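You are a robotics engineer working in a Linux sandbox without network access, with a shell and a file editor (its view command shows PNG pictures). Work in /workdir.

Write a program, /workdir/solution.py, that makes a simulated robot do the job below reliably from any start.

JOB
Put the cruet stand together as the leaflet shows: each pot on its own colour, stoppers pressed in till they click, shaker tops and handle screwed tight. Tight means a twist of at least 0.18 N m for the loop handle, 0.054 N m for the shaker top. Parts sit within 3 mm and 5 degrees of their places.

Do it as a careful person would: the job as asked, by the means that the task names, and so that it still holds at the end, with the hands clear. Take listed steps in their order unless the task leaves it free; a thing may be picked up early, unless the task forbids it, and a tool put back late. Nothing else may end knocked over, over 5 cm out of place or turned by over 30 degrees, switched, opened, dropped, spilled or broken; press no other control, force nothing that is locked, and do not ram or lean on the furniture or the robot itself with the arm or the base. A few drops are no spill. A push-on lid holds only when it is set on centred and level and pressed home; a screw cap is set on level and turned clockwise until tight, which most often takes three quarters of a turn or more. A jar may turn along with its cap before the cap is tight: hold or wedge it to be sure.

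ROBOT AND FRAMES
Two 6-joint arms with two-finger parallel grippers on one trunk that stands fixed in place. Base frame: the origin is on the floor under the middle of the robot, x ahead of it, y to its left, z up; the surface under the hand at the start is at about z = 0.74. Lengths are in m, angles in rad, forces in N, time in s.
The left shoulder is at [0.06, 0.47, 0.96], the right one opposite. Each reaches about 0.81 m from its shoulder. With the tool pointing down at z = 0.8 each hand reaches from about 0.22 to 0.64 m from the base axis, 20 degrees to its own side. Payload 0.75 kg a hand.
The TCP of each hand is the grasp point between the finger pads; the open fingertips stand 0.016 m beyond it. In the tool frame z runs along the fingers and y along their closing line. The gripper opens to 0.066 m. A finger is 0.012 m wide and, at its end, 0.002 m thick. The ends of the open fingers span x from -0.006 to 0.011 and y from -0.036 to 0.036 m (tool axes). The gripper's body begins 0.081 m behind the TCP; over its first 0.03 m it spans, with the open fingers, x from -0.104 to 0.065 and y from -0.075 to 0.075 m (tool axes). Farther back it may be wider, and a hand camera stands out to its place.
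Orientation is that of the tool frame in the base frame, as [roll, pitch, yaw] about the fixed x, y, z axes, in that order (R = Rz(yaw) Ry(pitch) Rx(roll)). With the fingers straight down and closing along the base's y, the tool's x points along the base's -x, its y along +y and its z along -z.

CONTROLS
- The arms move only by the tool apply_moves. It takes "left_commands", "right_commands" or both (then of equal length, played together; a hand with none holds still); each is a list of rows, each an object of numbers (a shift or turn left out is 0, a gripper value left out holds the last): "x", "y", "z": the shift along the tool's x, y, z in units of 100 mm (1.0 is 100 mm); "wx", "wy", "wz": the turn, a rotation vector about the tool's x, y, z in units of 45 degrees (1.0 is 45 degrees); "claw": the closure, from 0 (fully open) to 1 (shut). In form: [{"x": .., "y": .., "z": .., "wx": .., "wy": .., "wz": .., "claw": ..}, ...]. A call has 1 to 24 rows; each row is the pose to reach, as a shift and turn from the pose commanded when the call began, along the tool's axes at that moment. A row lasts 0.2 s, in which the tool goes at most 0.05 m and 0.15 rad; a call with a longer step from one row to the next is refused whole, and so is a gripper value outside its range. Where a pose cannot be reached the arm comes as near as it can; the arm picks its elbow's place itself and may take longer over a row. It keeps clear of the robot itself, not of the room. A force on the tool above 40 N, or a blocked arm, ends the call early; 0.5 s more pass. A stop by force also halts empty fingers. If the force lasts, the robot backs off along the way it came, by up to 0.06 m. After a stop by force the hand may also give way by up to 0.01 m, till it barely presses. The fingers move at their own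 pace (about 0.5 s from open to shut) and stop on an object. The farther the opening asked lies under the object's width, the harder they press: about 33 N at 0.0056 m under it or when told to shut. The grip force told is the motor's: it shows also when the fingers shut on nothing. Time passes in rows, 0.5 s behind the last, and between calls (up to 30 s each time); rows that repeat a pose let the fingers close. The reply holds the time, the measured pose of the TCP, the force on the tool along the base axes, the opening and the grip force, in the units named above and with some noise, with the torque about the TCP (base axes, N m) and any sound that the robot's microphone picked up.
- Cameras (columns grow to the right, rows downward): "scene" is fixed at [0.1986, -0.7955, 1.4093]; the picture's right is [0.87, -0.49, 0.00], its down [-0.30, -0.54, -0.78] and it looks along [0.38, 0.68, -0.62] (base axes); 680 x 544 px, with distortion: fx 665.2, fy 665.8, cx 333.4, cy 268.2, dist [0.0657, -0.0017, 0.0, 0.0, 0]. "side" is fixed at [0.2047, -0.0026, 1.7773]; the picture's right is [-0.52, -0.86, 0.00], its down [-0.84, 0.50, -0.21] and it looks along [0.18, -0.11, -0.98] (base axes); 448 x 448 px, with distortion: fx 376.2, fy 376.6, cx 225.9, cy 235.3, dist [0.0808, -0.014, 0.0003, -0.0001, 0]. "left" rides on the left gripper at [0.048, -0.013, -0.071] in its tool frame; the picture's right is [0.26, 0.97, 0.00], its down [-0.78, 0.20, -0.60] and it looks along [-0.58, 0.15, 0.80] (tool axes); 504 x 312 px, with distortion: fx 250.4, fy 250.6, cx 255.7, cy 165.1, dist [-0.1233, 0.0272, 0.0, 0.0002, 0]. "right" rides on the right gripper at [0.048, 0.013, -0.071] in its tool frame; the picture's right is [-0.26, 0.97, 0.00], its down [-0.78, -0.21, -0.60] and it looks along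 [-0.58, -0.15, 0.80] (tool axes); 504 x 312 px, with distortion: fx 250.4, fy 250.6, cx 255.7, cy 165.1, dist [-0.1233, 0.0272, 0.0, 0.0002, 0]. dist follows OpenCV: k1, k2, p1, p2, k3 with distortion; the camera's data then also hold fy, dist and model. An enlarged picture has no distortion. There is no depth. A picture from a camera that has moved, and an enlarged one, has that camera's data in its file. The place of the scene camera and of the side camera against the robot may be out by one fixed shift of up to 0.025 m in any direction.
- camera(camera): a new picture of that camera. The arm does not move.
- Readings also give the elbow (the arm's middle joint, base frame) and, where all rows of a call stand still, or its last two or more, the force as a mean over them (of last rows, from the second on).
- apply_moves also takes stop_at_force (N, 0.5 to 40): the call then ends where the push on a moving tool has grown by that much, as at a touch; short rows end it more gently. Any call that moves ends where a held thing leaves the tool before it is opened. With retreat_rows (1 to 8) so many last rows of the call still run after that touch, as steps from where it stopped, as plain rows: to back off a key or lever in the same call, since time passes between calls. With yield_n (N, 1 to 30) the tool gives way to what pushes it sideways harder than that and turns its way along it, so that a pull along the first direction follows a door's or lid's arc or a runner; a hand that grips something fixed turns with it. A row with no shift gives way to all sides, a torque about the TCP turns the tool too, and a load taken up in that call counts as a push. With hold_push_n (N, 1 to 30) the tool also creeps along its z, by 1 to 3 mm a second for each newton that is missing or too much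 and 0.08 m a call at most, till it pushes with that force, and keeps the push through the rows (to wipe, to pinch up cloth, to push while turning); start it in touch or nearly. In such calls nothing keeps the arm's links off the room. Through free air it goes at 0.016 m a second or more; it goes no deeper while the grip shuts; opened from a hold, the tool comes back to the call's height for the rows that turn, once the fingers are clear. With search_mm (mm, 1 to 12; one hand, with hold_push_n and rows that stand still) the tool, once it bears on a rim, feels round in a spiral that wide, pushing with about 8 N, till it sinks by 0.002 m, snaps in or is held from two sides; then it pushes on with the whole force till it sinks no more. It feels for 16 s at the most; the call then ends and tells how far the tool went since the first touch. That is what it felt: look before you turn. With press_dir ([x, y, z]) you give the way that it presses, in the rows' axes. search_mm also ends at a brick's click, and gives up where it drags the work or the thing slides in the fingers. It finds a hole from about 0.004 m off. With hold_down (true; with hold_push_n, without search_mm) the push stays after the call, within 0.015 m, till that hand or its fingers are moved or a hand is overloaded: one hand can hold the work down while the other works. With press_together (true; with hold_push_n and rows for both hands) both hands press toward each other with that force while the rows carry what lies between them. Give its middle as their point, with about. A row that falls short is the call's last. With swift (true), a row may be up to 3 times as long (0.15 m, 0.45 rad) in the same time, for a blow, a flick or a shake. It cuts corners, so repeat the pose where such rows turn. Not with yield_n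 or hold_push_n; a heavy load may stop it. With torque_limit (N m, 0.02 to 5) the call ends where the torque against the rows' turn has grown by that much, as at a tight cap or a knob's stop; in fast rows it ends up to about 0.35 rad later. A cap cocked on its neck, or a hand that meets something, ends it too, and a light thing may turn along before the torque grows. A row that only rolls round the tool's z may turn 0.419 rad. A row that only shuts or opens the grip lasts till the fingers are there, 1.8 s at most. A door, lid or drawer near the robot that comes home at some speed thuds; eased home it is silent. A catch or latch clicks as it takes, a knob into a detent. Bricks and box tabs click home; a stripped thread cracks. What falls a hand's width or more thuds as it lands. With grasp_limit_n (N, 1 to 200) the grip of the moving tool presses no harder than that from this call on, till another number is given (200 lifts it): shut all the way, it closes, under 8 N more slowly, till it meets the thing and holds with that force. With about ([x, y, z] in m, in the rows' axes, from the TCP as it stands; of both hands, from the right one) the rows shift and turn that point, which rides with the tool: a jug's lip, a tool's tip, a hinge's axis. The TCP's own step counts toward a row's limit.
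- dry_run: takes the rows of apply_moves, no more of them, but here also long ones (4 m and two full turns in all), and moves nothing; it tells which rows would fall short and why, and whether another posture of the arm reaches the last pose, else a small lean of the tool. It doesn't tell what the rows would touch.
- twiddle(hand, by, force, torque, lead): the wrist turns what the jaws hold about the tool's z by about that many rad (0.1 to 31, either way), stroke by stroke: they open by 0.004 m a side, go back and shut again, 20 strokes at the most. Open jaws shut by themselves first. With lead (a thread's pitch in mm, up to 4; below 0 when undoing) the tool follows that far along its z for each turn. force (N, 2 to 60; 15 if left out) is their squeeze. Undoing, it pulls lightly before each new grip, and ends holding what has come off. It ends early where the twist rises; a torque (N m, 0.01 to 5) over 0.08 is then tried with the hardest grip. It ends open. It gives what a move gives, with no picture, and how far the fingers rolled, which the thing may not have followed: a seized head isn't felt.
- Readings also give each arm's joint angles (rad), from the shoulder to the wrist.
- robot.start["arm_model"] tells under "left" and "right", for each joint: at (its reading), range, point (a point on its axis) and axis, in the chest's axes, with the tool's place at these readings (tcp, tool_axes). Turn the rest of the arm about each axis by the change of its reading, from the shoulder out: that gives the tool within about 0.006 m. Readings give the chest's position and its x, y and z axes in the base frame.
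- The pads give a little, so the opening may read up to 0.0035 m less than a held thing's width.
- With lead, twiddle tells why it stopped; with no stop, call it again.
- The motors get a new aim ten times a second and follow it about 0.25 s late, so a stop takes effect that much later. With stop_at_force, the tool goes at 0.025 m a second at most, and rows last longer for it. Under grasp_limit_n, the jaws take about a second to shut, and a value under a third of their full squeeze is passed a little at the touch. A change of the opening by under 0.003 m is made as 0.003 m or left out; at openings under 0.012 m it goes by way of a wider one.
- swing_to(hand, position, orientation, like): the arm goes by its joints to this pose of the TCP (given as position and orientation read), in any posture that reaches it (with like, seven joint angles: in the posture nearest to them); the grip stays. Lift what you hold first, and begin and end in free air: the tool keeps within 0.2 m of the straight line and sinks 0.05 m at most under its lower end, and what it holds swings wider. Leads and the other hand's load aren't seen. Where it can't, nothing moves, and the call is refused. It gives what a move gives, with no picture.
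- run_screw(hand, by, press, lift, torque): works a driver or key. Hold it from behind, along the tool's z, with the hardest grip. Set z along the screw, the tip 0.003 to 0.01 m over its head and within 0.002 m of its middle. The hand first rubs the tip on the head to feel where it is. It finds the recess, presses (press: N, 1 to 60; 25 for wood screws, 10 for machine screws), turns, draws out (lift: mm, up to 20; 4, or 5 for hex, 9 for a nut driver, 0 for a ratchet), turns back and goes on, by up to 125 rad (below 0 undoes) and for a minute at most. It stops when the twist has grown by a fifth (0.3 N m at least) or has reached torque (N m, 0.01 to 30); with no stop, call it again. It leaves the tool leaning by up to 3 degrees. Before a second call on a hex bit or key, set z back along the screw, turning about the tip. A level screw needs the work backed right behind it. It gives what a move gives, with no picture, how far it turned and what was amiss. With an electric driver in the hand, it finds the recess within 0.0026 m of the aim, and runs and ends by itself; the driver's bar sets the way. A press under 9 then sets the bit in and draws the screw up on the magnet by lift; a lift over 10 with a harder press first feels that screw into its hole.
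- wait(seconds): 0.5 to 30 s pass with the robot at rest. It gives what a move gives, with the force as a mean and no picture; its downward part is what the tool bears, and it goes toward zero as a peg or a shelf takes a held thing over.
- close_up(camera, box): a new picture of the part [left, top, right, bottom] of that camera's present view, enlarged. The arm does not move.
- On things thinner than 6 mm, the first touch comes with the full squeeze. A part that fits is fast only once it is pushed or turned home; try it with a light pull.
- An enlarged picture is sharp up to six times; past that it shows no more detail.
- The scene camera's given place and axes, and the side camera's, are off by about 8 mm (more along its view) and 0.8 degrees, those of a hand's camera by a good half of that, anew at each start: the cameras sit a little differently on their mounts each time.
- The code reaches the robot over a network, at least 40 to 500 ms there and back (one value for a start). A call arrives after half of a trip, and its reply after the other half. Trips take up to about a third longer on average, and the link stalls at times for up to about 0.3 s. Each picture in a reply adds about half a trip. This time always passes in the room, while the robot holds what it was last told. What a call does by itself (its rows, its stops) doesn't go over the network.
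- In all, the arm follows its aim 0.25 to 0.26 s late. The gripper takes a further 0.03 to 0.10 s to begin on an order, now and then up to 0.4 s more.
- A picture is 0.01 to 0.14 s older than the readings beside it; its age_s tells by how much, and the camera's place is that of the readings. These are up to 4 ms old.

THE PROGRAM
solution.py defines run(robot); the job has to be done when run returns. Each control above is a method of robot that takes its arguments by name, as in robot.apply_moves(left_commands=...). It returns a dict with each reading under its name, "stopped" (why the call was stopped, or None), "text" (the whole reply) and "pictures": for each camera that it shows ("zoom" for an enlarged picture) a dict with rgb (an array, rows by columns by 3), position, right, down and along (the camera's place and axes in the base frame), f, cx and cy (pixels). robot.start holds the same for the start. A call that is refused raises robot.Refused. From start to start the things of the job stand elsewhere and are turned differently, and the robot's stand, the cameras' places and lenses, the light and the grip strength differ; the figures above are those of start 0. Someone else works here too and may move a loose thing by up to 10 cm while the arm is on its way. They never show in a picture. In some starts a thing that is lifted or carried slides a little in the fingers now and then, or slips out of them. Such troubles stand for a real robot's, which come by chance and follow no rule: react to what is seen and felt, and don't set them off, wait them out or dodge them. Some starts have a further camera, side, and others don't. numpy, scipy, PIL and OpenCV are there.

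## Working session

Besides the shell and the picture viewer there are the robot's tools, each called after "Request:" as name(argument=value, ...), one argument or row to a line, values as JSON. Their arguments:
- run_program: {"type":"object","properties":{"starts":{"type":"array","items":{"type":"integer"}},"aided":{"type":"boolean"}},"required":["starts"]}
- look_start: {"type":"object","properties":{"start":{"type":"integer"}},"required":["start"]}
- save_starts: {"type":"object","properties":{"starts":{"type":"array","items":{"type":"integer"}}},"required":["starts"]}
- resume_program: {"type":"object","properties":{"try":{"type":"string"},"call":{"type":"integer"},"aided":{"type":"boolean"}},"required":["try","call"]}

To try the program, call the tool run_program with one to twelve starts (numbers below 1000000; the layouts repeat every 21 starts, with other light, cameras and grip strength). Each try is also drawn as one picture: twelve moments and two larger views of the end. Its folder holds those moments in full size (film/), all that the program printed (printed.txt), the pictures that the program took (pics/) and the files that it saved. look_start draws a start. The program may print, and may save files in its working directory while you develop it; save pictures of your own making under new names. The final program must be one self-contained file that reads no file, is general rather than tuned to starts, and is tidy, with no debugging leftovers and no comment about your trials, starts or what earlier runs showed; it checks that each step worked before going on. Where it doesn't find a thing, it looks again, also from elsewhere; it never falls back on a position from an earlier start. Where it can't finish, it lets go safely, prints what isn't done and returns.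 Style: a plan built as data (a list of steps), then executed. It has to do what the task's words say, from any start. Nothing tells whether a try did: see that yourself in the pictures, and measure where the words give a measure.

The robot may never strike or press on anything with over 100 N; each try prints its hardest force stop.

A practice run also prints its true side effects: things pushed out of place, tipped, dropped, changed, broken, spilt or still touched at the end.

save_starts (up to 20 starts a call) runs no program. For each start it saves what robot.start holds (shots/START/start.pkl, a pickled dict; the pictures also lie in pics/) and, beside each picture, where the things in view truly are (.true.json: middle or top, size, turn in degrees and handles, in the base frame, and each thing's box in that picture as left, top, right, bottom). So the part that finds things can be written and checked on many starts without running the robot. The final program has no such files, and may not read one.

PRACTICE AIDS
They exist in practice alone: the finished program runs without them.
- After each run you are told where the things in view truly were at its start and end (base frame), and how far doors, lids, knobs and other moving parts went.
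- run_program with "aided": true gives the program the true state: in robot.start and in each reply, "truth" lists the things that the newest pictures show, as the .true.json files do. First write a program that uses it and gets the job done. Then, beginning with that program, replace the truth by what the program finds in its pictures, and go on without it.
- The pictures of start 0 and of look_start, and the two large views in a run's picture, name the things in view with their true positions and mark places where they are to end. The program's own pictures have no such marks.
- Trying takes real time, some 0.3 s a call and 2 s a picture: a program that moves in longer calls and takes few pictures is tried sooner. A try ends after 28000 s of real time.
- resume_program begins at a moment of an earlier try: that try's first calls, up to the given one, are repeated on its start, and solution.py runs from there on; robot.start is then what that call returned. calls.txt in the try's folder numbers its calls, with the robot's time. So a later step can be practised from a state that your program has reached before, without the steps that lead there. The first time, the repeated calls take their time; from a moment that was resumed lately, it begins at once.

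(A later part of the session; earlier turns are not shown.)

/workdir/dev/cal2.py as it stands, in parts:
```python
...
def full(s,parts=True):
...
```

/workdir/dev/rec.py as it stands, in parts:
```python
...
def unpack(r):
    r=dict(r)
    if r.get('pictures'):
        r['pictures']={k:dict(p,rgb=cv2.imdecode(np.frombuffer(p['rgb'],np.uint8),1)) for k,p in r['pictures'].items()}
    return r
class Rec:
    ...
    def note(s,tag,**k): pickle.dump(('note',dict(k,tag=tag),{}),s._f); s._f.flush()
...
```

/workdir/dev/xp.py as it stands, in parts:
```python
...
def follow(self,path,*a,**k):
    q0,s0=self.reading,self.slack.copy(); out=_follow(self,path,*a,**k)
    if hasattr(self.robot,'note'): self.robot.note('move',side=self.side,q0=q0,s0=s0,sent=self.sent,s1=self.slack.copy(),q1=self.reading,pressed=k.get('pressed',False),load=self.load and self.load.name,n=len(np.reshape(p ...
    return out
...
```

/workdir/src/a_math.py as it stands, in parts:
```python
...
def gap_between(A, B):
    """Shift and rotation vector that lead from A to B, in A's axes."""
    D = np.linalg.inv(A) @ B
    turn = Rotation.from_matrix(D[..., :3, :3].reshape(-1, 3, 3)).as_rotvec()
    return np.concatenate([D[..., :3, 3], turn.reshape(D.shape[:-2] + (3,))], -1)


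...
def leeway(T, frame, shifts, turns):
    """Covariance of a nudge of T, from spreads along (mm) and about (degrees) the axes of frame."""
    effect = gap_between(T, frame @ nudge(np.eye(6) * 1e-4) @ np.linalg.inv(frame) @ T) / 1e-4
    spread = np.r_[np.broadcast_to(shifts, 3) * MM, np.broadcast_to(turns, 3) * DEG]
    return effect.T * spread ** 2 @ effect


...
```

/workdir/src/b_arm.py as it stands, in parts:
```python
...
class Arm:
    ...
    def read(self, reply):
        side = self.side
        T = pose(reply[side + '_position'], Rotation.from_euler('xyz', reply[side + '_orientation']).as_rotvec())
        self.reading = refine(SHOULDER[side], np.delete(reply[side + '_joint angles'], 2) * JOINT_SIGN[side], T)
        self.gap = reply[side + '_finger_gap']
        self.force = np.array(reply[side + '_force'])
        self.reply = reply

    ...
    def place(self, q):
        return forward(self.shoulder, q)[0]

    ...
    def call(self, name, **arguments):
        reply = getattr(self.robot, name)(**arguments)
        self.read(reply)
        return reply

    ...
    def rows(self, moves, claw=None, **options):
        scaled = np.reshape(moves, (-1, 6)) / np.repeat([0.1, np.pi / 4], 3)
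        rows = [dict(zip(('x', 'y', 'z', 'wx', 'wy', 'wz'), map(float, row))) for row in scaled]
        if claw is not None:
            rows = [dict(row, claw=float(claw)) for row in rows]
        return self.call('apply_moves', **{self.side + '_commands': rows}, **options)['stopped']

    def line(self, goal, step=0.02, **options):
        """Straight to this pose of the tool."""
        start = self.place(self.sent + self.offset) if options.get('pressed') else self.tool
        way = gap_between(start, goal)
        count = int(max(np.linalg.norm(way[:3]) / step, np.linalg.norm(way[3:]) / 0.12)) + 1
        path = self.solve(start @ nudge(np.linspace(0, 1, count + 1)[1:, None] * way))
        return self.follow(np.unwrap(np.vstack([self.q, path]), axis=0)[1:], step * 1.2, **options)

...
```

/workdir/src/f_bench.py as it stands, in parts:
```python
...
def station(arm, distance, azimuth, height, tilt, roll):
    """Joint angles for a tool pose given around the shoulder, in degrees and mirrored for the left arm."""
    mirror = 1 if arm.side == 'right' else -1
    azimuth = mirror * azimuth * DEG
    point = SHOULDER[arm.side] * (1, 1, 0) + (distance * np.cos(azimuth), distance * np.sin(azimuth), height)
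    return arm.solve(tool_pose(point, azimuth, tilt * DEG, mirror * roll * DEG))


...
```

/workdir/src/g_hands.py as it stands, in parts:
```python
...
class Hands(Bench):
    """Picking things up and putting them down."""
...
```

Request:
run_program(
  starts=[63,60,84,81],
  aided=true,
)

```text
start 63: the program crashed; ended at 301 s after 175 calls; force stops 1, the hardest at 40 N; side effects: none; picture: runs/016_start63/film.png
truly, at the start (base frame, m): cruet base middle [0.631, -0.092, 0.777], turned 91.0 degrees; spacer collar middle [0.356, -0.363, 0.755], turned -88.0 degrees; ring gallery middle [0.549, 0.096, 0.75], turned 93.0 degrees; oil cruet middle [0.598, -0.263, 0.794], turned -116.0 degrees; vinegar cruet middle [0.577, -0.342, 0.794], turned -126.0 degrees; sauce cruet middle [0.711, -0.421, 0.794], turned -6.0 degrees; salt shaker middle [0.634, -0.421, 0.77], turned 70.0 degrees; mustard crock middle [0.494, -0.359, 0.766], turned -59.0 degrees; mustard liner middle [0.421, -0.42, 0.765], turned 39.0 degrees; mustard lid middle [0.528, -0.423, 0.753], turned -69.0 degrees; pepper shaker middle [0.691, -0.294, 0.77], turned 60.0 degrees; loop handle middle [0.306, -0.06, 0.747], turned 34.0 degrees; oil stopper middle [0.364, 0.24, 0.75], turned 133.0 degrees; vinegar stopper middle [0.291, 0.032, 0.75], turned -155.0 degrees; sauce stopper middle [0.307, 0.184, 0.75], turned -41.0 degrees; shaker top middle [0.443, -0.28, 0.75], turned 12.0 degrees
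truly, at the end (base frame, m): cruet base middle [0.462, -0.126, 0.777], turned 65.0 degrees; spacer collar middle [0.462, -0.127, 0.767], turned 156.0 degrees; ring gallery middle [0.472, -0.145, 0.788], turned 126.0 degrees; oil cruet middle [0.598, -0.263, 0.794], turned -116.0 degrees; vinegar cruet middle [0.577, -0.342, 0.794], turned -126.0 degrees; sauce cruet middle [0.711, -0.421, 0.794], turned -6.0 degrees; salt shaker middle [0.634, -0.421, 0.77], turned 70.0 degrees; mustard crock middle [0.494, -0.359, 0.766], turned -59.0 degrees; mustard liner middle [0.421, -0.42, 0.765], turned 39.0 degrees; mustard lid middle [0.528, -0.423, 0.753], turned -69.0 degrees; pepper shaker middle [0.691, -0.294, 0.77], turned 60.0 degrees; loop handle middle [0.306, -0.06, 0.747], turned 34.0 degrees; oil stopper middle [0.364, 0.24, 0.75], turned 133.0 degrees; vinegar stopper middle [0.291, 0.032, 0.75], turned -155.0 degrees; sauce stopper middle [0.307, 0.184, 0.75], turned -41.0 degrees; shaker top middle [0.443, -0.28, 0.75], turned 12.0 degrees
Traceback (most recent call last):
  File "solution.py", line 8, in move
    b.let_go(arm,b.insert(arm)); log('SEAT',thing.name,(thing.pose-thing.seat)[:3,3]*1e3,lean(thing.pose)/DEG); retruth(b,thing.name); return
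    ~~~~~~~~^^^^^^^^^^^^^^^^^^^
  File "/workdir/src/g_hands.py", line 245, in let_go
    raise Lost(thing)
a_math.Lost: the gallery is not where it was expected

During handling of the above exception, another exception occurred:

Traceback (most recent call last):
  File "solution.py", line 19, in run
    move(b,T['collar']); move(b,T['gallery']); b.align(T['gallery']); save(b,'gallery')
                         ~~~~^^^^^^^^^^^^^^^^
  File "solution.py", line 13, in move
    if t: thing.pose=tpose(t) if t['tilt']<20 else lying(t,thing.kind)
                                                   ~~~~~^^^^^^^^^^^^^^
  File "/workdir/dev/xp.py", line 79, in lying
    mid={'stopper':17.5,'handle':71}[kind]
        ~~~~~~~~~~~~~~~~~~~~~~~~~~~~^^^^^^
KeyError: 'gallery'

start 60: the program ran to its end; ended at 562 s after 412 calls; force stops 0; side effects: none; picture: runs/016_start60/film.png
truly, at the start (base frame, m): cruet base middle [0.464, -0.059, 0.777], turned -2.0 degrees; spacer collar middle [0.59, -0.106, 0.755], turned -57.0 degrees; ring gallery middle [0.569, 0.214, 0.75], turned -98.0 degrees; oil cruet middle [0.588, 0.087, 0.794], turned 111.0 degrees; vinegar cruet middle [0.573, -0.216, 0.794], turned 132.0 degrees; sauce cruet middle [0.49, -0.231, 0.794], turned 163.0 degrees; salt shaker middle [0.518, -0.299, 0.77], turned -93.0 degrees; mustard crock middle [0.303, -0.128, 0.766], turned -50.0 degrees; mustard liner middle [0.643, -0.202, 0.765], turned -30.0 degrees; mustard lid middle [0.409, -0.251, 0.753], turned 88.0 degrees; pepper shaker middle [0.285, -0.208, 0.77], turned 53.0 degrees; loop handle middle [0.395, 0.238, 0.753], turned 95.0 degrees; oil stopper middle [0.404, 0.115, 0.75], turned -166.0 degrees; vinegar stopper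 middle [0.335, 0.312, 0.75], turned 97.0 degrees; sauce stopper middle [0.264, 0.265, 0.75], turned -18.0 degrees; shaker top middle [0.271, 0.154, 0.75], turned 167.0 degrees
truly, at the end (base frame, m): cruet base middle [0.431, -0.086, 0.777], turned 15.0 degrees; spacer collar middle [0.43, -0.086, 0.767], turned -82.0 degrees; ring gallery middle [0.43, -0.084, 0.792], turned 15.0 degrees; oil cruet middle [0.377, -0.072, 0.806], turned 135.0 degrees; vinegar cruet middle [0.417, -0.032, 0.806], turned 164.0 degrees; sauce cruet middle [0.47, -0.047, 0.806], turned 124.0 degrees; salt shaker middle [0.391, -0.125, 0.782], turned 4.0 degrees; mustard crock middle [0.445, -0.139, 0.778], turned -66.0 degrees; mustard liner middle [0.445, -0.139, 0.787], turned 75.0 degrees; mustard lid middle [0.445, -0.14, 0.819], turned 105.0 degrees; pepper shaker middle [0.484, -0.101, 0.782], turned 65.0 degrees; loop handle middle [0.395, 0.238, 0.753], turned 95.0 degrees; oil stopper middle [0.377, -0.072, 0.867], turned 69.0 degrees; vinegar stopper middle [0.335, 0.312, 0.75], turned 97.0 degrees; sauce stopper middle [0.264, 0.265, 0.75], turned -18.0 degrees; shaker top middle [0.271, 0.154, 0.75], turned 167.0 degrees

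start 84: the program crashed; ended at 284 s after 188 calls; force stops 0; side effects: none; picture: runs/016_start84/film.png
truly, at the start (base frame, m): cruet base middle [0.631, -0.092, 0.777], turned 91.0 degrees; spacer collar middle [0.356, -0.363, 0.755], turned -88.0 degrees; ring gallery middle [0.549, 0.096, 0.75], turned 93.0 degrees; oil cruet middle [0.598, -0.263, 0.794], turned -116.0 degrees; vinegar cruet middle [0.577, -0.342, 0.794], turned -126.0 degrees; sauce cruet middle [0.711, -0.421, 0.794], turned -6.0 degrees; salt shaker middle [0.634, -0.421, 0.77], turned 70.0 degrees; mustard crock middle [0.494, -0.359, 0.766], turned -59.0 degrees; mustard liner middle [0.421, -0.42, 0.765], turned 39.0 degrees; mustard lid middle [0.528, -0.423, 0.753], turned -69.0 degrees; pepper shaker middle [0.691, -0.294, 0.77], turned 60.0 degrees; loop handle middle [0.306, -0.06, 0.747], turned 34.0 degrees; oil stopper middle [0.364, 0.24, 0.75], turned 133.0 degrees; vinegar stopper middle [0.291, 0.032, 0.75], turned -155.0 degrees; sauce stopper middle [0.307, 0.184, 0.75], turned -41.0 degrees; shaker top middle [0.443, -0.28, 0.75], turned 12.0 degrees
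truly, at the end (base frame, m): cruet base middle [0.47, -0.139, 0.777], turned 129.0 degrees; spacer collar middle [0.47, -0.14, 0.767], turned 159.0 degrees; ring gallery middle [0.434, 0.063, 0.762], turned 86.0 degrees; oil cruet middle [0.598, -0.263, 0.794], turned -116.0 degrees; vinegar cruet middle [0.577, -0.342, 0.794], turned -126.0 degrees; sauce cruet middle [0.711, -0.421, 0.794], turned -6.0 degrees; salt shaker middle [0.634, -0.421, 0.77], turned 70.0 degrees; mustard crock middle [0.494, -0.359, 0.766], turned -59.0 degrees; mustard liner middle [0.421, -0.42, 0.765], turned 39.0 degrees; mustard lid middle [0.528, -0.423, 0.753], turned -69.0 degrees; pepper shaker middle [0.691, -0.294, 0.77], turned 60.0 degrees; loop handle middle [0.306, -0.06, 0.747], turned 34.0 degrees; oil stopper middle [0.364, 0.24, 0.75], turned 133.0 degrees; vinegar stopper middle [0.291, 0.032, 0.75], turned -155.0 degrees; sauce stopper middle [0.307, 0.184, 0.75], turned -41.0 degrees; shaker top middle [0.443, -0.28, 0.75], turned 12.0 degrees
Traceback (most recent call last):
  File "solution.py", line 19, in run
    move(b,T['collar']); move(b,T['gallery']); b.align(T['gallery']); save(b,'gallery')
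                         ~~~~^^^^^^^^^^^^^^^^
  File "solution.py", line 14, in move
    raise Trouble('gave up')
a_math.Trouble: gave up

start 81: the program crashed; ended at 466 s after 345 calls; force stops 0; side effects: none; picture: runs/016_start81/film.png
truly, at the start (base frame, m): cruet base middle [0.464, -0.059, 0.777], turned -2.0 degrees; spacer collar middle [0.59, -0.106, 0.755], turned -57.0 degrees; ring gallery middle [0.569, 0.214, 0.75], turned -98.0 degrees; oil cruet middle [0.588, 0.087, 0.794], turned 111.0 degrees; vinegar cruet middle [0.573, -0.216, 0.794], turned 132.0 degrees; sauce cruet middle [0.49, -0.231, 0.794], turned 163.0 degrees; salt shaker middle [0.518, -0.298, 0.77], turned -93.0 degrees; mustard crock middle [0.303, -0.128, 0.766], turned -50.0 degrees; mustard liner middle [0.643, -0.202, 0.765], turned -30.0 degrees; mustard lid middle [0.409, -0.251, 0.753], turned 88.0 degrees; pepper shaker middle [0.286, -0.208, 0.77], turned 53.0 degrees; loop handle middle [0.395, 0.238, 0.753], turned 95.0 degrees; oil stopper middle [0.404, 0.115, 0.75], turned -166.0 degrees; vinegar stopper middle [0.335, 0.312, 0.75], turned 97.0 degrees; sauce stopper middle [0.263, 0.265, 0.75], turned -18.0 degrees; shaker top middle [0.271, 0.154, 0.75], turned 168.0 degrees
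truly, at the end (base frame, m): cruet base middle [0.435, -0.089, 0.777], turned -2.0 degrees; spacer collar middle [0.435, -0.09, 0.767], turned -80.0 degrees; ring gallery middle [0.435, -0.088, 0.792], turned -1.0 degrees; oil cruet middle [0.387, -0.06, 0.806], turned 142.0 degrees; vinegar cruet middle [0.436, -0.034, 0.806], turned 157.0 degrees; sauce cruet middle [0.483, -0.063, 0.806], turned 127.0 degrees; salt shaker middle [0.385, -0.116, 0.783], turned -57.0 degrees; mustard crock middle [0.303, -0.128, 0.766], turned -50.0 degrees; mustard liner middle [0.643, -0.202, 0.765], turned -30.0 degrees; mustard lid middle [0.409, -0.251, 0.753], turned 88.0 degrees; pepper shaker middle [0.286, -0.208, 0.77], turned 53.0 degrees; loop handle middle [0.395, 0.238, 0.753], turned 95.0 degrees; oil stopper middle [0.387, -0.06, 0.867], turned 71.0 degrees; vinegar stopper middle [0.335, 0.312, 0.75], turned 97.0 degrees; sauce stopper middle [0.263, 0.265, 0.75], turned -18.0 degrees; shaker top middle [0.271, 0.154, 0.75], turned 168.0 degrees
Traceback (most recent call last):
  File "solution.py", line 24, in run
    for n in ('salt shaker','pepper shaker'): move(b,T[n])
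                                              ~~~~^^^^^^^^
  File "solution.py", line 14, in move
    raise Trouble('gave up')
a_math.Trouble: gave up
```

```bash
cd /workdir
grep -n STATE runs/016_start60/log.txt | cut -c1-60 | tr '\n' ' '; echo; for s in 63 84; do echo == $s; sed -n '/plan gallery/,$p' runs/016_start$s/log.txt | cut -c1-150 | head -24; done; echo == 81; sed -n '/plan salt/,$p' runs/016_start81/log.txt | cut -c1-140 | head -16
```

```text
7:[64 135] STATE dragged 35:[137 238] STATE gallery 69:[229 351] STATE cruets 104:[326 467] STATE shakers 137:[412 562] STATE lid 
== 63
[95 200] plan gallery direct 6.0 pick 0.3 put 0.1
[100 213] measure gallery sup 0.60 share 0.88 [ 2.    3.39 -0.01] [ 0.06  0.08 -0.28]
[104 218] take gallery left miss [-0.56 -0.78  0.85] gap 20.6 at [-0.22  0.43 11.55] tilt 45 q [-24.46  58.46  63.48 -56.    49.72  96.9 ]
[108 224] measure base sup 0.78 share 0.11 [-0.27  1.15 -0.62] [-0.22  0.03 -0.05]
[110 226] measure gallery sup 0.64 share 0.59 [ 0.98 -0.54 -0.3 ] [0.77 0.29 0.18]
[117 234] probe [0. 0. 0.] miss [ 0.47 -1.75  4.45] at [ 1.14 -0.32 -1.83] [-7.5 10.7  4.7]
[125 244] probe [2.2 0.  0. ] miss [-0.6   1.43 -2.61] at [ 2.83 -1.11 -1.24] [-5.2  7.1  3.4]
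[132 252] probe [-2.2  0.   0. ] miss [0.53 0.22 1.15] at [ 0.26 -1.32 -2.21] [-6.  11.3  1.7]
[140 261] probe [1.1  1.91 0.  ] miss [ 0.91  1.51 -0.81] at [ 0.35  0.72 -7.57] [ 0.1 -0.9 -0.1]
[141 262]   half [ 0.08 -0.14 13.47] [-4.5  7.6 -1. ]
[143 265]   down [ 1.   -0.7   8.11] [ 6.4 -8.3  0. ]
[145 267] TROUBLE the gallery does not go down
[146 269] TROUBLE the left arm was stopped on its way: stopped in row 3 (left hand): the force on the tool passed its limit at 40 N (the readings are 
[149 272] measure base sup 0.30 share 0.32 [-0.61  3.98 -1.03] [-0.07 -0.05  0.42]
[151 273] measure gallery sup 0.43 share 0.60 [-0.5  -0.55 -1.07] [0.24 0.14 0.61]
[158 282] probe [0. 0. 0.] miss [ 0.23  0.92 -1.01] at [-0.05 -0.8  -3.74] [ 2.1 -1.3 -0.8]
[166 291] probe [2.2 0.  0. ] miss [ 0.8  -1.34  4.01] at [ 0.28 -2.34 -6.64] [-1.5  3.4 -0.8]
[167 292]   half [ 0.04 -1.75 13.71] [-0.5  1.7  0. ]
[169 295]   down [ 0.1  -2.06  0.29] [ 1.3 -0.9  3.1]
[174 300] measure gallery sup 0.20 share 0.87 [5.   1.47 0.3 ] [-0.06 -0.36 -0.42]
[174 300] TROUBLE the gallery is not where it was expected
[175 300] truth gallery [[0.472, -0.145, 0.788], 126.0, 23]
== 84
[143 217] plan gallery direct inf pick 0.3 put 0.1
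[143 217]   staged 5.8 [0.44 0.08 0.74]
[149 230] measure gallery sup 0.64 share 0.81 [1.83 2.29 0.42] [-0.01  0.06  0.24]
[152 233] take gallery left miss [-0.4  -0.9   0.67] gap 20.7 at [0.62 0.49 7.94] tilt 30 q [-40.79  51.96  70.31  22.67  31.83 138.94]
[156 237] measure gallery sup 0.64 share 0.54 [ 0.95 -0.1   0.76] [-0.01  0.73 -0.37]
[163 243] measure gallery sup 0.40 share 0.79 [-1.84 -2.11 -0.06] [-0.57 -0.97  0.09]
[163 243] plan gallery direct 1.5 pick 0.1 put 0.1
[169 258] measure gallery sup 0.37 share 0.82 [-0.75  2.02 -0.01] [ 0.01 -0.04 -1.17]
[169 258] TROUBLE the gallery is not where it was expected
[170 258] truth gallery [[0.441, 0.068, 0.762], 91.0, 9]
[170 258] plan gallery direct 1.4 pick 0.1 put 0.1
[174 261] measure gallery sup 0.40 share 0.83 [1.32 2.65 0.27] [-0.    0.01 -0.44]
[179 270] take gallery right miss [-2.66 -0.97 -4.92] gap 23.8 at [-4.3  -1.73 13.12] tilt 30 q [ 50.8   61.35  50.01  14.96  40.34 152.06]
[181 272] TROUBLE the gallery is not where it was expected
[182 272] truth gallery [[0.434, 0.063, 0.762], 86.0, 10]
[182 272] plan gallery direct 1.3 pick 0.1 put 0.1
[187 284] measure gallery sup 0.38 share 0.79 [ 2.86  1.84 -0.02] [-0.04 -0.04 -0.46]
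[187 284] TROUBLE the gallery is not where it was expected
[188 284] truth gallery [[0.434, 0.063, 0.762], 86.0, 10]
== 81
[289 414] plan salt shaker direct 1.7 pick 0.1 put 0.8
[293 419] measure salt shaker sup 0.76 share 1.00 [-0.09  0.25  1.35] [-0.13  0.28  0.15]
[297 423] take salt shaker right miss [ 0.43  0.45 -0.09] gap 34.9 at [ 0.31  0.66 12.57] tilt 0 q [20.52 38.77 82.42 -0.09 59.44  3.58]
[301 428] measure gallery sup 0.51 share 0.29 [ 3.2  -0.69  0.35] [0.03 0.03 0.79]
[303 429] measure salt shaker sup 0.85 share 0.84 [-1.32 -1.08  0.45] [-0.03  0.16  0.02]
[310 436] probe [0. 0. 0.] miss [ 0.34 -0.19  1.  ] at [-0.51  0.39 -2.2 ] [-1.6 -0.9  9.8]
[318 443] probe [2.2 0.  0. ] miss [-0.9  -1.25 -1.58] at [4.81 3.73 0.65] [-1.5 -1.4 15.7]
[326 450] probe [-2.2  0.   0. ] miss [-0.24 -1.08 -0.38] at [-1.46 -0.4  -7.71] [0.8 2.2 1.8]
[327 451]   half [ 0.11 -0.57 11.96] [-0.7  0.3  0.9]
[329 453]   down [0.07 0.   2.78] [0.3 1.7 8.6]
[334 458] measure salt shaker sup 0.40 share 0.81 [-0.83 -1.91  0.84] [-0.13 -0.01  0.11]
[334 458] TROUBLE the salt shaker is not where it was expected
[335 458] truth salt shaker [[0.385, -0.116, 0.783], -57.0, 1]
[335 458] plan salt shaker direct 3.1 pick 0.9 put 0.8
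[339 462] measure salt shaker sup 0.27 share 0.69 [7.16 4.35 0.53] [0.08 0.05 0.04]
[339 462] TROUBLE the salt shaker is not where it was expected
```

```bash
cd /workdir; export OMP_NUM_THREADS=1; cat > dev/play.py <<'E'
from dv import *
def moves(run): return [l[1] for l in rec.read(run) if l[0]=='note' and l[1]['tag']=='move']
if __name__=='__main__':
  for run in sys.argv[1:]:
    for side in SHOULDER:
        M=[m for m in moves(run) if m['side']==side]; rows=[]
        for p,m in zip(M,M[1:]):
            d=m['sent']-m['q0']; err=(m['q1']-m['sent'])*m['s1']/DEG
            if m['pressed'] or p['pressed'] or np.abs(d).max()>.2 or (m['s0']==0).any() or np.abs(err).max()>1.5: continue
            rows.append((np.abs(d)/DEG,m['s0']!=m['s1'],err))
        if len(rows)<10: continue
        d,rev,err=(np.array(x) for x in zip(*rows)); out=''
        for j in range(6):
            for r in (0,1):
                k=(d[:,j]>.04)&(rev[:,j]==r); out+=' %+.2f~%.2f'%(np.median(err[k,j]),err[k,j].std()) if k.sum()>2 else '     -     '
            out+=' |'
        print(run[-2:],side[0],len(rows),out)
E
python3 dev/play.py 016_start63 016_start60 016_start84 016_start81; python3 - <<'E'
import sys; sys.path[:0]=['/workdir/dev']
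from play import *
M=[m for m in moves('016_start63') if m['load']=='gallery'][2:12]
for m in M: print('want',((m['sent']-m['q0'])/DEG)[:5],'got',((m['q1']-m['q0'])/DEG)[:5],(m['s0']!=m['s1'])[:5].astype(int))
E
```

```text
63 l 37  +0.02~0.06 -0.09~0.15 | -0.10~0.26 -0.15~0.33 | -0.03~0.51 +0.30~0.51 | +0.24~0.20 +0.08~0.38 | -0.00~0.39 +0.44~0.19 | +0.16~0.23 +0.00~0.24 |
63 r 11  +0.06~0.01     -      | -0.05~0.25 -0.05~0.10 | -0.40~0.30 +0.13~0.11 | -0.13~0.23     -      | -0.31~0.12 -0.05~0.13 | -0.13~0.31     -      |
60 l 24  +0.04~0.13 +0.14~0.12 | -0.03~0.19 -0.16~0.23 | +0.22~0.28 -0.07~0.25 | +0.11~0.14 +0.04~0.20 | -0.09~0.19 +0.12~0.31 | -0.08~0.25 -0.20~0.32 |
60 r 88  +0.01~0.10 -0.06~0.15 | -0.04~0.17 -0.09~0.20 | -0.02~0.26 +0.08~0.26 | +0.02~0.17 +0.08~0.20 | -0.00~0.28 +0.18~0.23 | +0.05~0.25 +0.06~0.23 |
84 r 48  -0.01~0.13 -0.11~0.11 | -0.00~0.35 -0.09~0.40 | +0.03~0.28 +0.20~0.18 | +0.00~0.26 +0.02~0.22 | -0.33~0.28 +0.04~0.22 | -0.09~0.25 +0.07~0.25 |
81 l 35  -0.02~0.14 +0.06~0.19 | -0.04~0.24 -0.05~0.23 | +0.01~0.38 +0.22~0.27 | +0.02~0.19 +0.08~0.36 | +0.15~0.30 +0.02~0.34 | -0.09~0.34 +0.03~0.50 |
81 r 66  +0.00~0.11 -0.07~0.16 | +0.03~0.18 -0.09~0.26 | -0.08~0.36 -0.06~0.28 | -0.02~0.20 +0.07~0.15 | -0.11~0.28 -0.17~0.29 | -0.06~0.24 +0.03~0.25 |
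want [ 0.52  2.78  2.63 -0.91 -4.31] got [ 0.82  2.92  2.58 -0.99 -4.12] [1 0 1 1 0]
want [-0.29  0.06 -0.22  0.    0.  ] got [-0.16  0.13 -0.13  0.12 -0.3 ] [1 0 1 0 0]
want [-0.14 -0.19  0.22  0.    0.  ] got [-0.22 -0.23  0.68 -0.05 -0.27] [0 1 1 0 0]
want [ 0.08  0.42 -0.26  0.04 -0.33] got [ 0.11  0.14 -0.37 -0.1  -0.09] [1 1 1 0 0]
want [-0.01  0.37 -0.12  0.    0.  ] got [ 0.05  0.08  0.17 -0.11 -0.62] [0 0 0 0 0]
want [-0.04  0.04  0.33  0.    0.  ] got [-0.01  0.47 -0.05  0.07  0.72] [0 0 1 0 0]
want [-0.08  0.73  0.32  0.24 -1.67] got [-0.04  0.19  0.17  0.3  -1.28] [0 0 0 1 0]
want [ 0.16 -0.5  -1.32 -0.42  1.88] got [ 0.05 -0.76 -0.52 -0.49  1.05] [1 1 1 1 1]
want [ 0.13  0.04 -0.02  0.    0.  ] got [ 0.13  0.05 -0.62  0.09  0.48] [0 0 0 0 0]
want [-0.02  0.19  0.1   0.    0.  ] got [0.03 0.24 0.16 0.11 0.21] [0 1 1 0 0]
```

```bash
cd /workdir; export OMP_NUM_THREADS=1; cat > dev/still.py <<'E'
from dv import *
for run in sys.argv[1:]:
    L=[l for l in rec.read(run) if l[0] not in('note','close_up','camera')]; st=rec.unpack(L[0][2]); out={}
    for side in SHOULDER:
        a=Arm(type('R',(),dict(start=st)),side); age=9; prev=None
        for name,k,r in L[1:]:
            a.read(r); raw=np.delete(r[side+'_joint angles'],2)*JOINT_SIGN[side]; cur=np.r_[a.reading/DEG,raw[1:5]/DEG,np.array(r[side+'_position'])*1e3]
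            age=0 if side+'_commands' in k else age+1
            if prev is not None and age: out.setdefault(min(age,3),[]).append(cur-prev)
            prev=cur
    for k,v in sorted(out.items()): v=np.array(v); print(run[-2:],'age',k,len(v),'refined',v.std(0)[:6],'raw',v.std(0)[6:10],'pos',v.std(0)[10:])
E
python3 dev/still.py 016_start63 016_start60
```

```text
63 age 1 25 refined [0.03 0.09 0.1  0.12 0.08 0.15] raw [0.11 0.11 0.11 0.09] pos [0.48 0.34 0.57]
63 age 2 7 refined [0.07 0.52 0.22 0.08 0.08 0.04] raw [0.52 0.26 0.04 0.1 ] pos [0.4  2.2  8.21]
63 age 3 140 refined [0.01 0.02 0.02 0.01 0.02 0.02] raw [0.03 0.02 0.01 0.01] pos [0.07 0.05 0.05]
60 age 1 58 refined [0.03 0.08 0.15 0.08 0.13 0.11] raw [0.08 0.15 0.08 0.13] pos [0.5  0.43 0.73]
60 age 2 20 refined [0.03 0.04 0.06 0.03 0.06 0.03] raw [0.05 0.06 0.03 0.04] pos [0.25 0.13 0.24]
60 age 3 322 refined [0.01 0.01 0.02 0.01 0.02 0.02] raw [0.03 0.03 0.01 0.02] pos [0.08 0.06 0.07]
```

```bash
cd /workdir; cat > solution.py <<'E'
import sys; sys.path[:0]=['/workdir/src','/workdir/dev']
from xp import *
def run(robot):
    r=Rec(robot); REC[:]=[r]; b=Hands(r); a=b.arms[0]
    for st in ((.72,30,1.0,45,0),(.53,30,1.0,0,0)):
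        a.follow(station(a,*st)); a.call('wait',seconds=1); c=a.aim(a.reading,a.slack); out=[]
        def go(d,n=1):
            nonlocal c
            q0=a.reading; a.rows(gap_between(a.place(c),a.place(np.linspace(c,c+d,n+1)[1:]))); q1=a.reading; a.call('wait',seconds=1); c=c+d
            r.note('step',d=d,q0=q0,q1=q1,q2=a.reading,c=c)
        for k in range(3): go(np.zeros(6))
        for j in (1,2,4):
            for d in [.3]*7+[-.3]*9: go(np.eye(6)[j]*d*DEG)
E
```

```text
(no output)
```

Request:
run_program(
  starts=[63],
)

```text
start 63: the program ran to its end; ended at 300 s after 208 calls; force stops 0; side effects: none; picture: runs/017_start63/film.png
truly, at the start (base frame, m): cruet base middle [0.631, -0.092, 0.777], turned 91.0 degrees; spacer collar middle [0.356, -0.363, 0.755], turned -88.0 degrees; ring gallery middle [0.549, 0.096, 0.75], turned 93.0 degrees; oil cruet middle [0.598, -0.263, 0.794], turned -116.0 degrees; vinegar cruet middle [0.577, -0.342, 0.794], turned -126.0 degrees; sauce cruet middle [0.711, -0.421, 0.794], turned -6.0 degrees; salt shaker middle [0.634, -0.421, 0.77], turned 70.0 degrees; mustard crock middle [0.494, -0.359, 0.766], turned -59.0 degrees; mustard liner middle [0.421, -0.42, 0.765], turned 39.0 degrees; mustard lid middle [0.528, -0.423, 0.753], turned -69.0 degrees; pepper shaker middle [0.691, -0.294, 0.77], turned 60.0 degrees; loop handle middle [0.306, -0.06, 0.747], turned 34.0 degrees; oil stopper middle [0.364, 0.24, 0.75], turned 133.0 degrees; vinegar stopper middle [0.291, 0.032, 0.75], turned -155.0 degrees; sauce stopper middle [0.307, 0.184, 0.75], turned -41.0 degrees; shaker top middle [0.443, -0.28, 0.75], turned 12.0 degrees
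truly, at the end (base frame, m): cruet base middle [0.631, -0.092, 0.777], turned 91.0 degrees; spacer collar middle [0.356, -0.363, 0.755], turned -88.0 degrees; ring gallery middle [0.549, 0.096, 0.75], turned 93.0 degrees; oil cruet middle [0.598, -0.263, 0.794], turned -116.0 degrees; vinegar cruet middle [0.577, -0.342, 0.794], turned -126.0 degrees; sauce cruet middle [0.711, -0.421, 0.794], turned -6.0 degrees; salt shaker middle [0.634, -0.421, 0.77], turned 70.0 degrees; mustard crock middle [0.494, -0.359, 0.766], turned -59.0 degrees; mustard liner middle [0.421, -0.42, 0.765], turned 39.0 degrees; mustard lid middle [0.528, -0.423, 0.753], turned -69.0 degrees; pepper shaker middle [0.691, -0.294, 0.77], turned 60.0 degrees; loop handle middle [0.306, -0.06, 0.747], turned 34.0 degrees; oil stopper middle [0.364, 0.24, 0.75], turned 133.0 degrees; vinegar stopper middle [0.291, 0.032, 0.75], turned -155.0 degrees; sauce stopper middle [0.307, 0.184, 0.75], turned -41.0 degrees; shaker top middle [0.443, -0.28, 0.75], turned 12.0 degrees
```

```bash
cd /workdir; export OMP_NUM_THREADS=1; cat > dev/st.py <<'E'
from dv import *
S=[l[1] for l in rec.read(sys.argv[1]) if l[0]=='note' and l[1]['tag']=='step']; n=len(S)//2
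im=np.full((520,1560,3),255,np.uint8); cols=[(0,0,0),(0,0,255),(0,160,0),(160,160,160),(255,0,0),(200,0,200)]
for h in (0,1):
    T=S[h*n:(h+1)*n]; cmd=np.cumsum([s['d'] for s in T],0)/DEG; q=np.array([[s['q1'],s['q2']] for s in T])/DEG-T[0]['q0']/DEG; y0=260*h+160
    cv2.line(im,(0,y0),(1560,y0),(220,220,220))
    for j in (0,1,2,3,4):
        cv2.polylines(im,[np.array([(30*i+10*k+5,y0-60*q[i,k,j]) for i in range(n) for k in (0,1)],np.int32)],False,cols[j],1,cv2.LINE_AA)
        if j in (1,2,4):
            for i in range(n): cv2.circle(im,(30*i+10,int(y0-60*cmd[i,j])),2,cols[j],-1)
cv2.imwrite('tmp/m.png',im)
E
python3 dev/st.py $(ls runs | tail -1)
```

```text
(no output)
```

View /workdir/tmp/m.png

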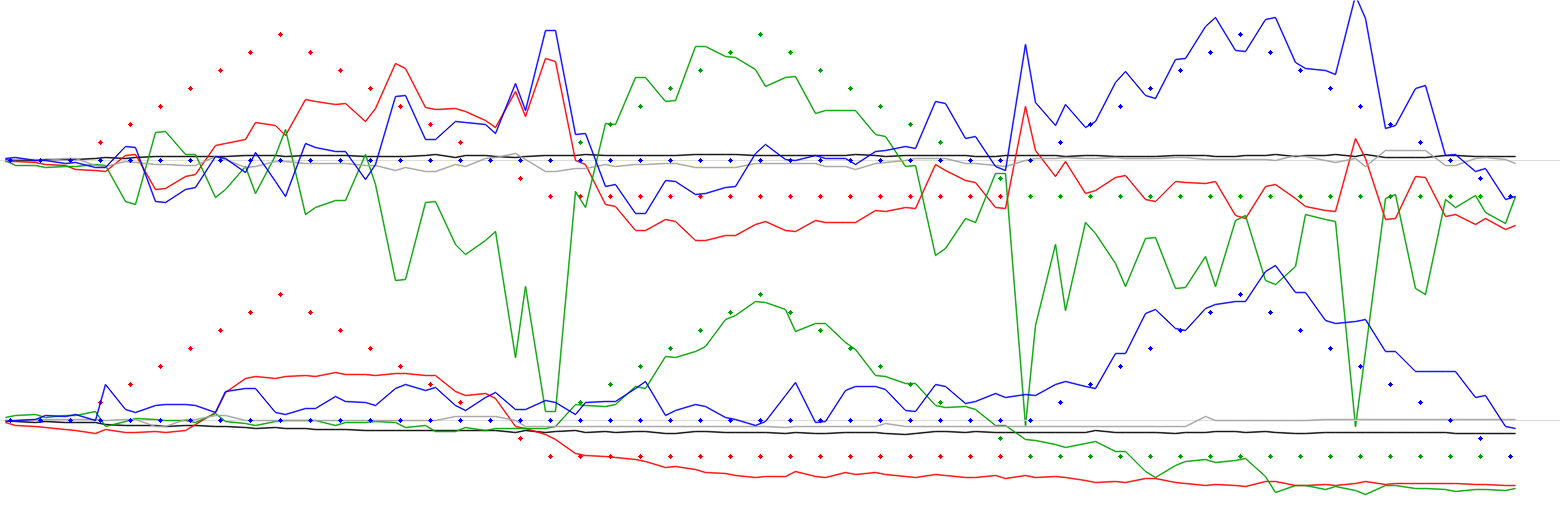

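```bash
cd /workdir && ls && wc -l src/*.py dev/*.py
```

```text
dev
pics
runs
shots
solution.py
src
start0
tmp
   132 src/a_math.py
   144 src/b_arm.py
   189 src/c_shape.py
   254 src/d_view.py
   121 src/e_plan.py
    80 src/f_bench.py
   327 src/g_hands.py
    17 dev/arm.py
    39 dev/base.py
    22 dev/cal1.py
    27 dev/cal2.py
    11 dev/cal3.py
     8 dev/calls.py
    29 dev/dim.py
    27 dev/dim2.py
    32 dev/dv.py
    96 dev/eng.py
    11 dev/fing.py
    19 dev/fing2.py
    48 dev/fitgeo.py
    23 dev/fits.py
    62 dev/geo.py
    43 dev/handcal.py
    70 dev/hc2.py
    41 dev/kin.py
    14 dev/lay.py
     6 dev/lay2.py
    12 dev/mont.py
    17 dev/play.py
    31 dev/rec.py
    11 dev/st.py
     8 dev/stiff.py
    24 dev/stiff2.py
    11 dev/still.py
     5 dev/t0.py
     8 dev/t1.py
    15 dev/t2.py
    13 dev/t3.py
     3 dev/v1.py
     6 dev/view.py
   111 dev/xp.py
    11 dev/zb.py
  2178 total
```

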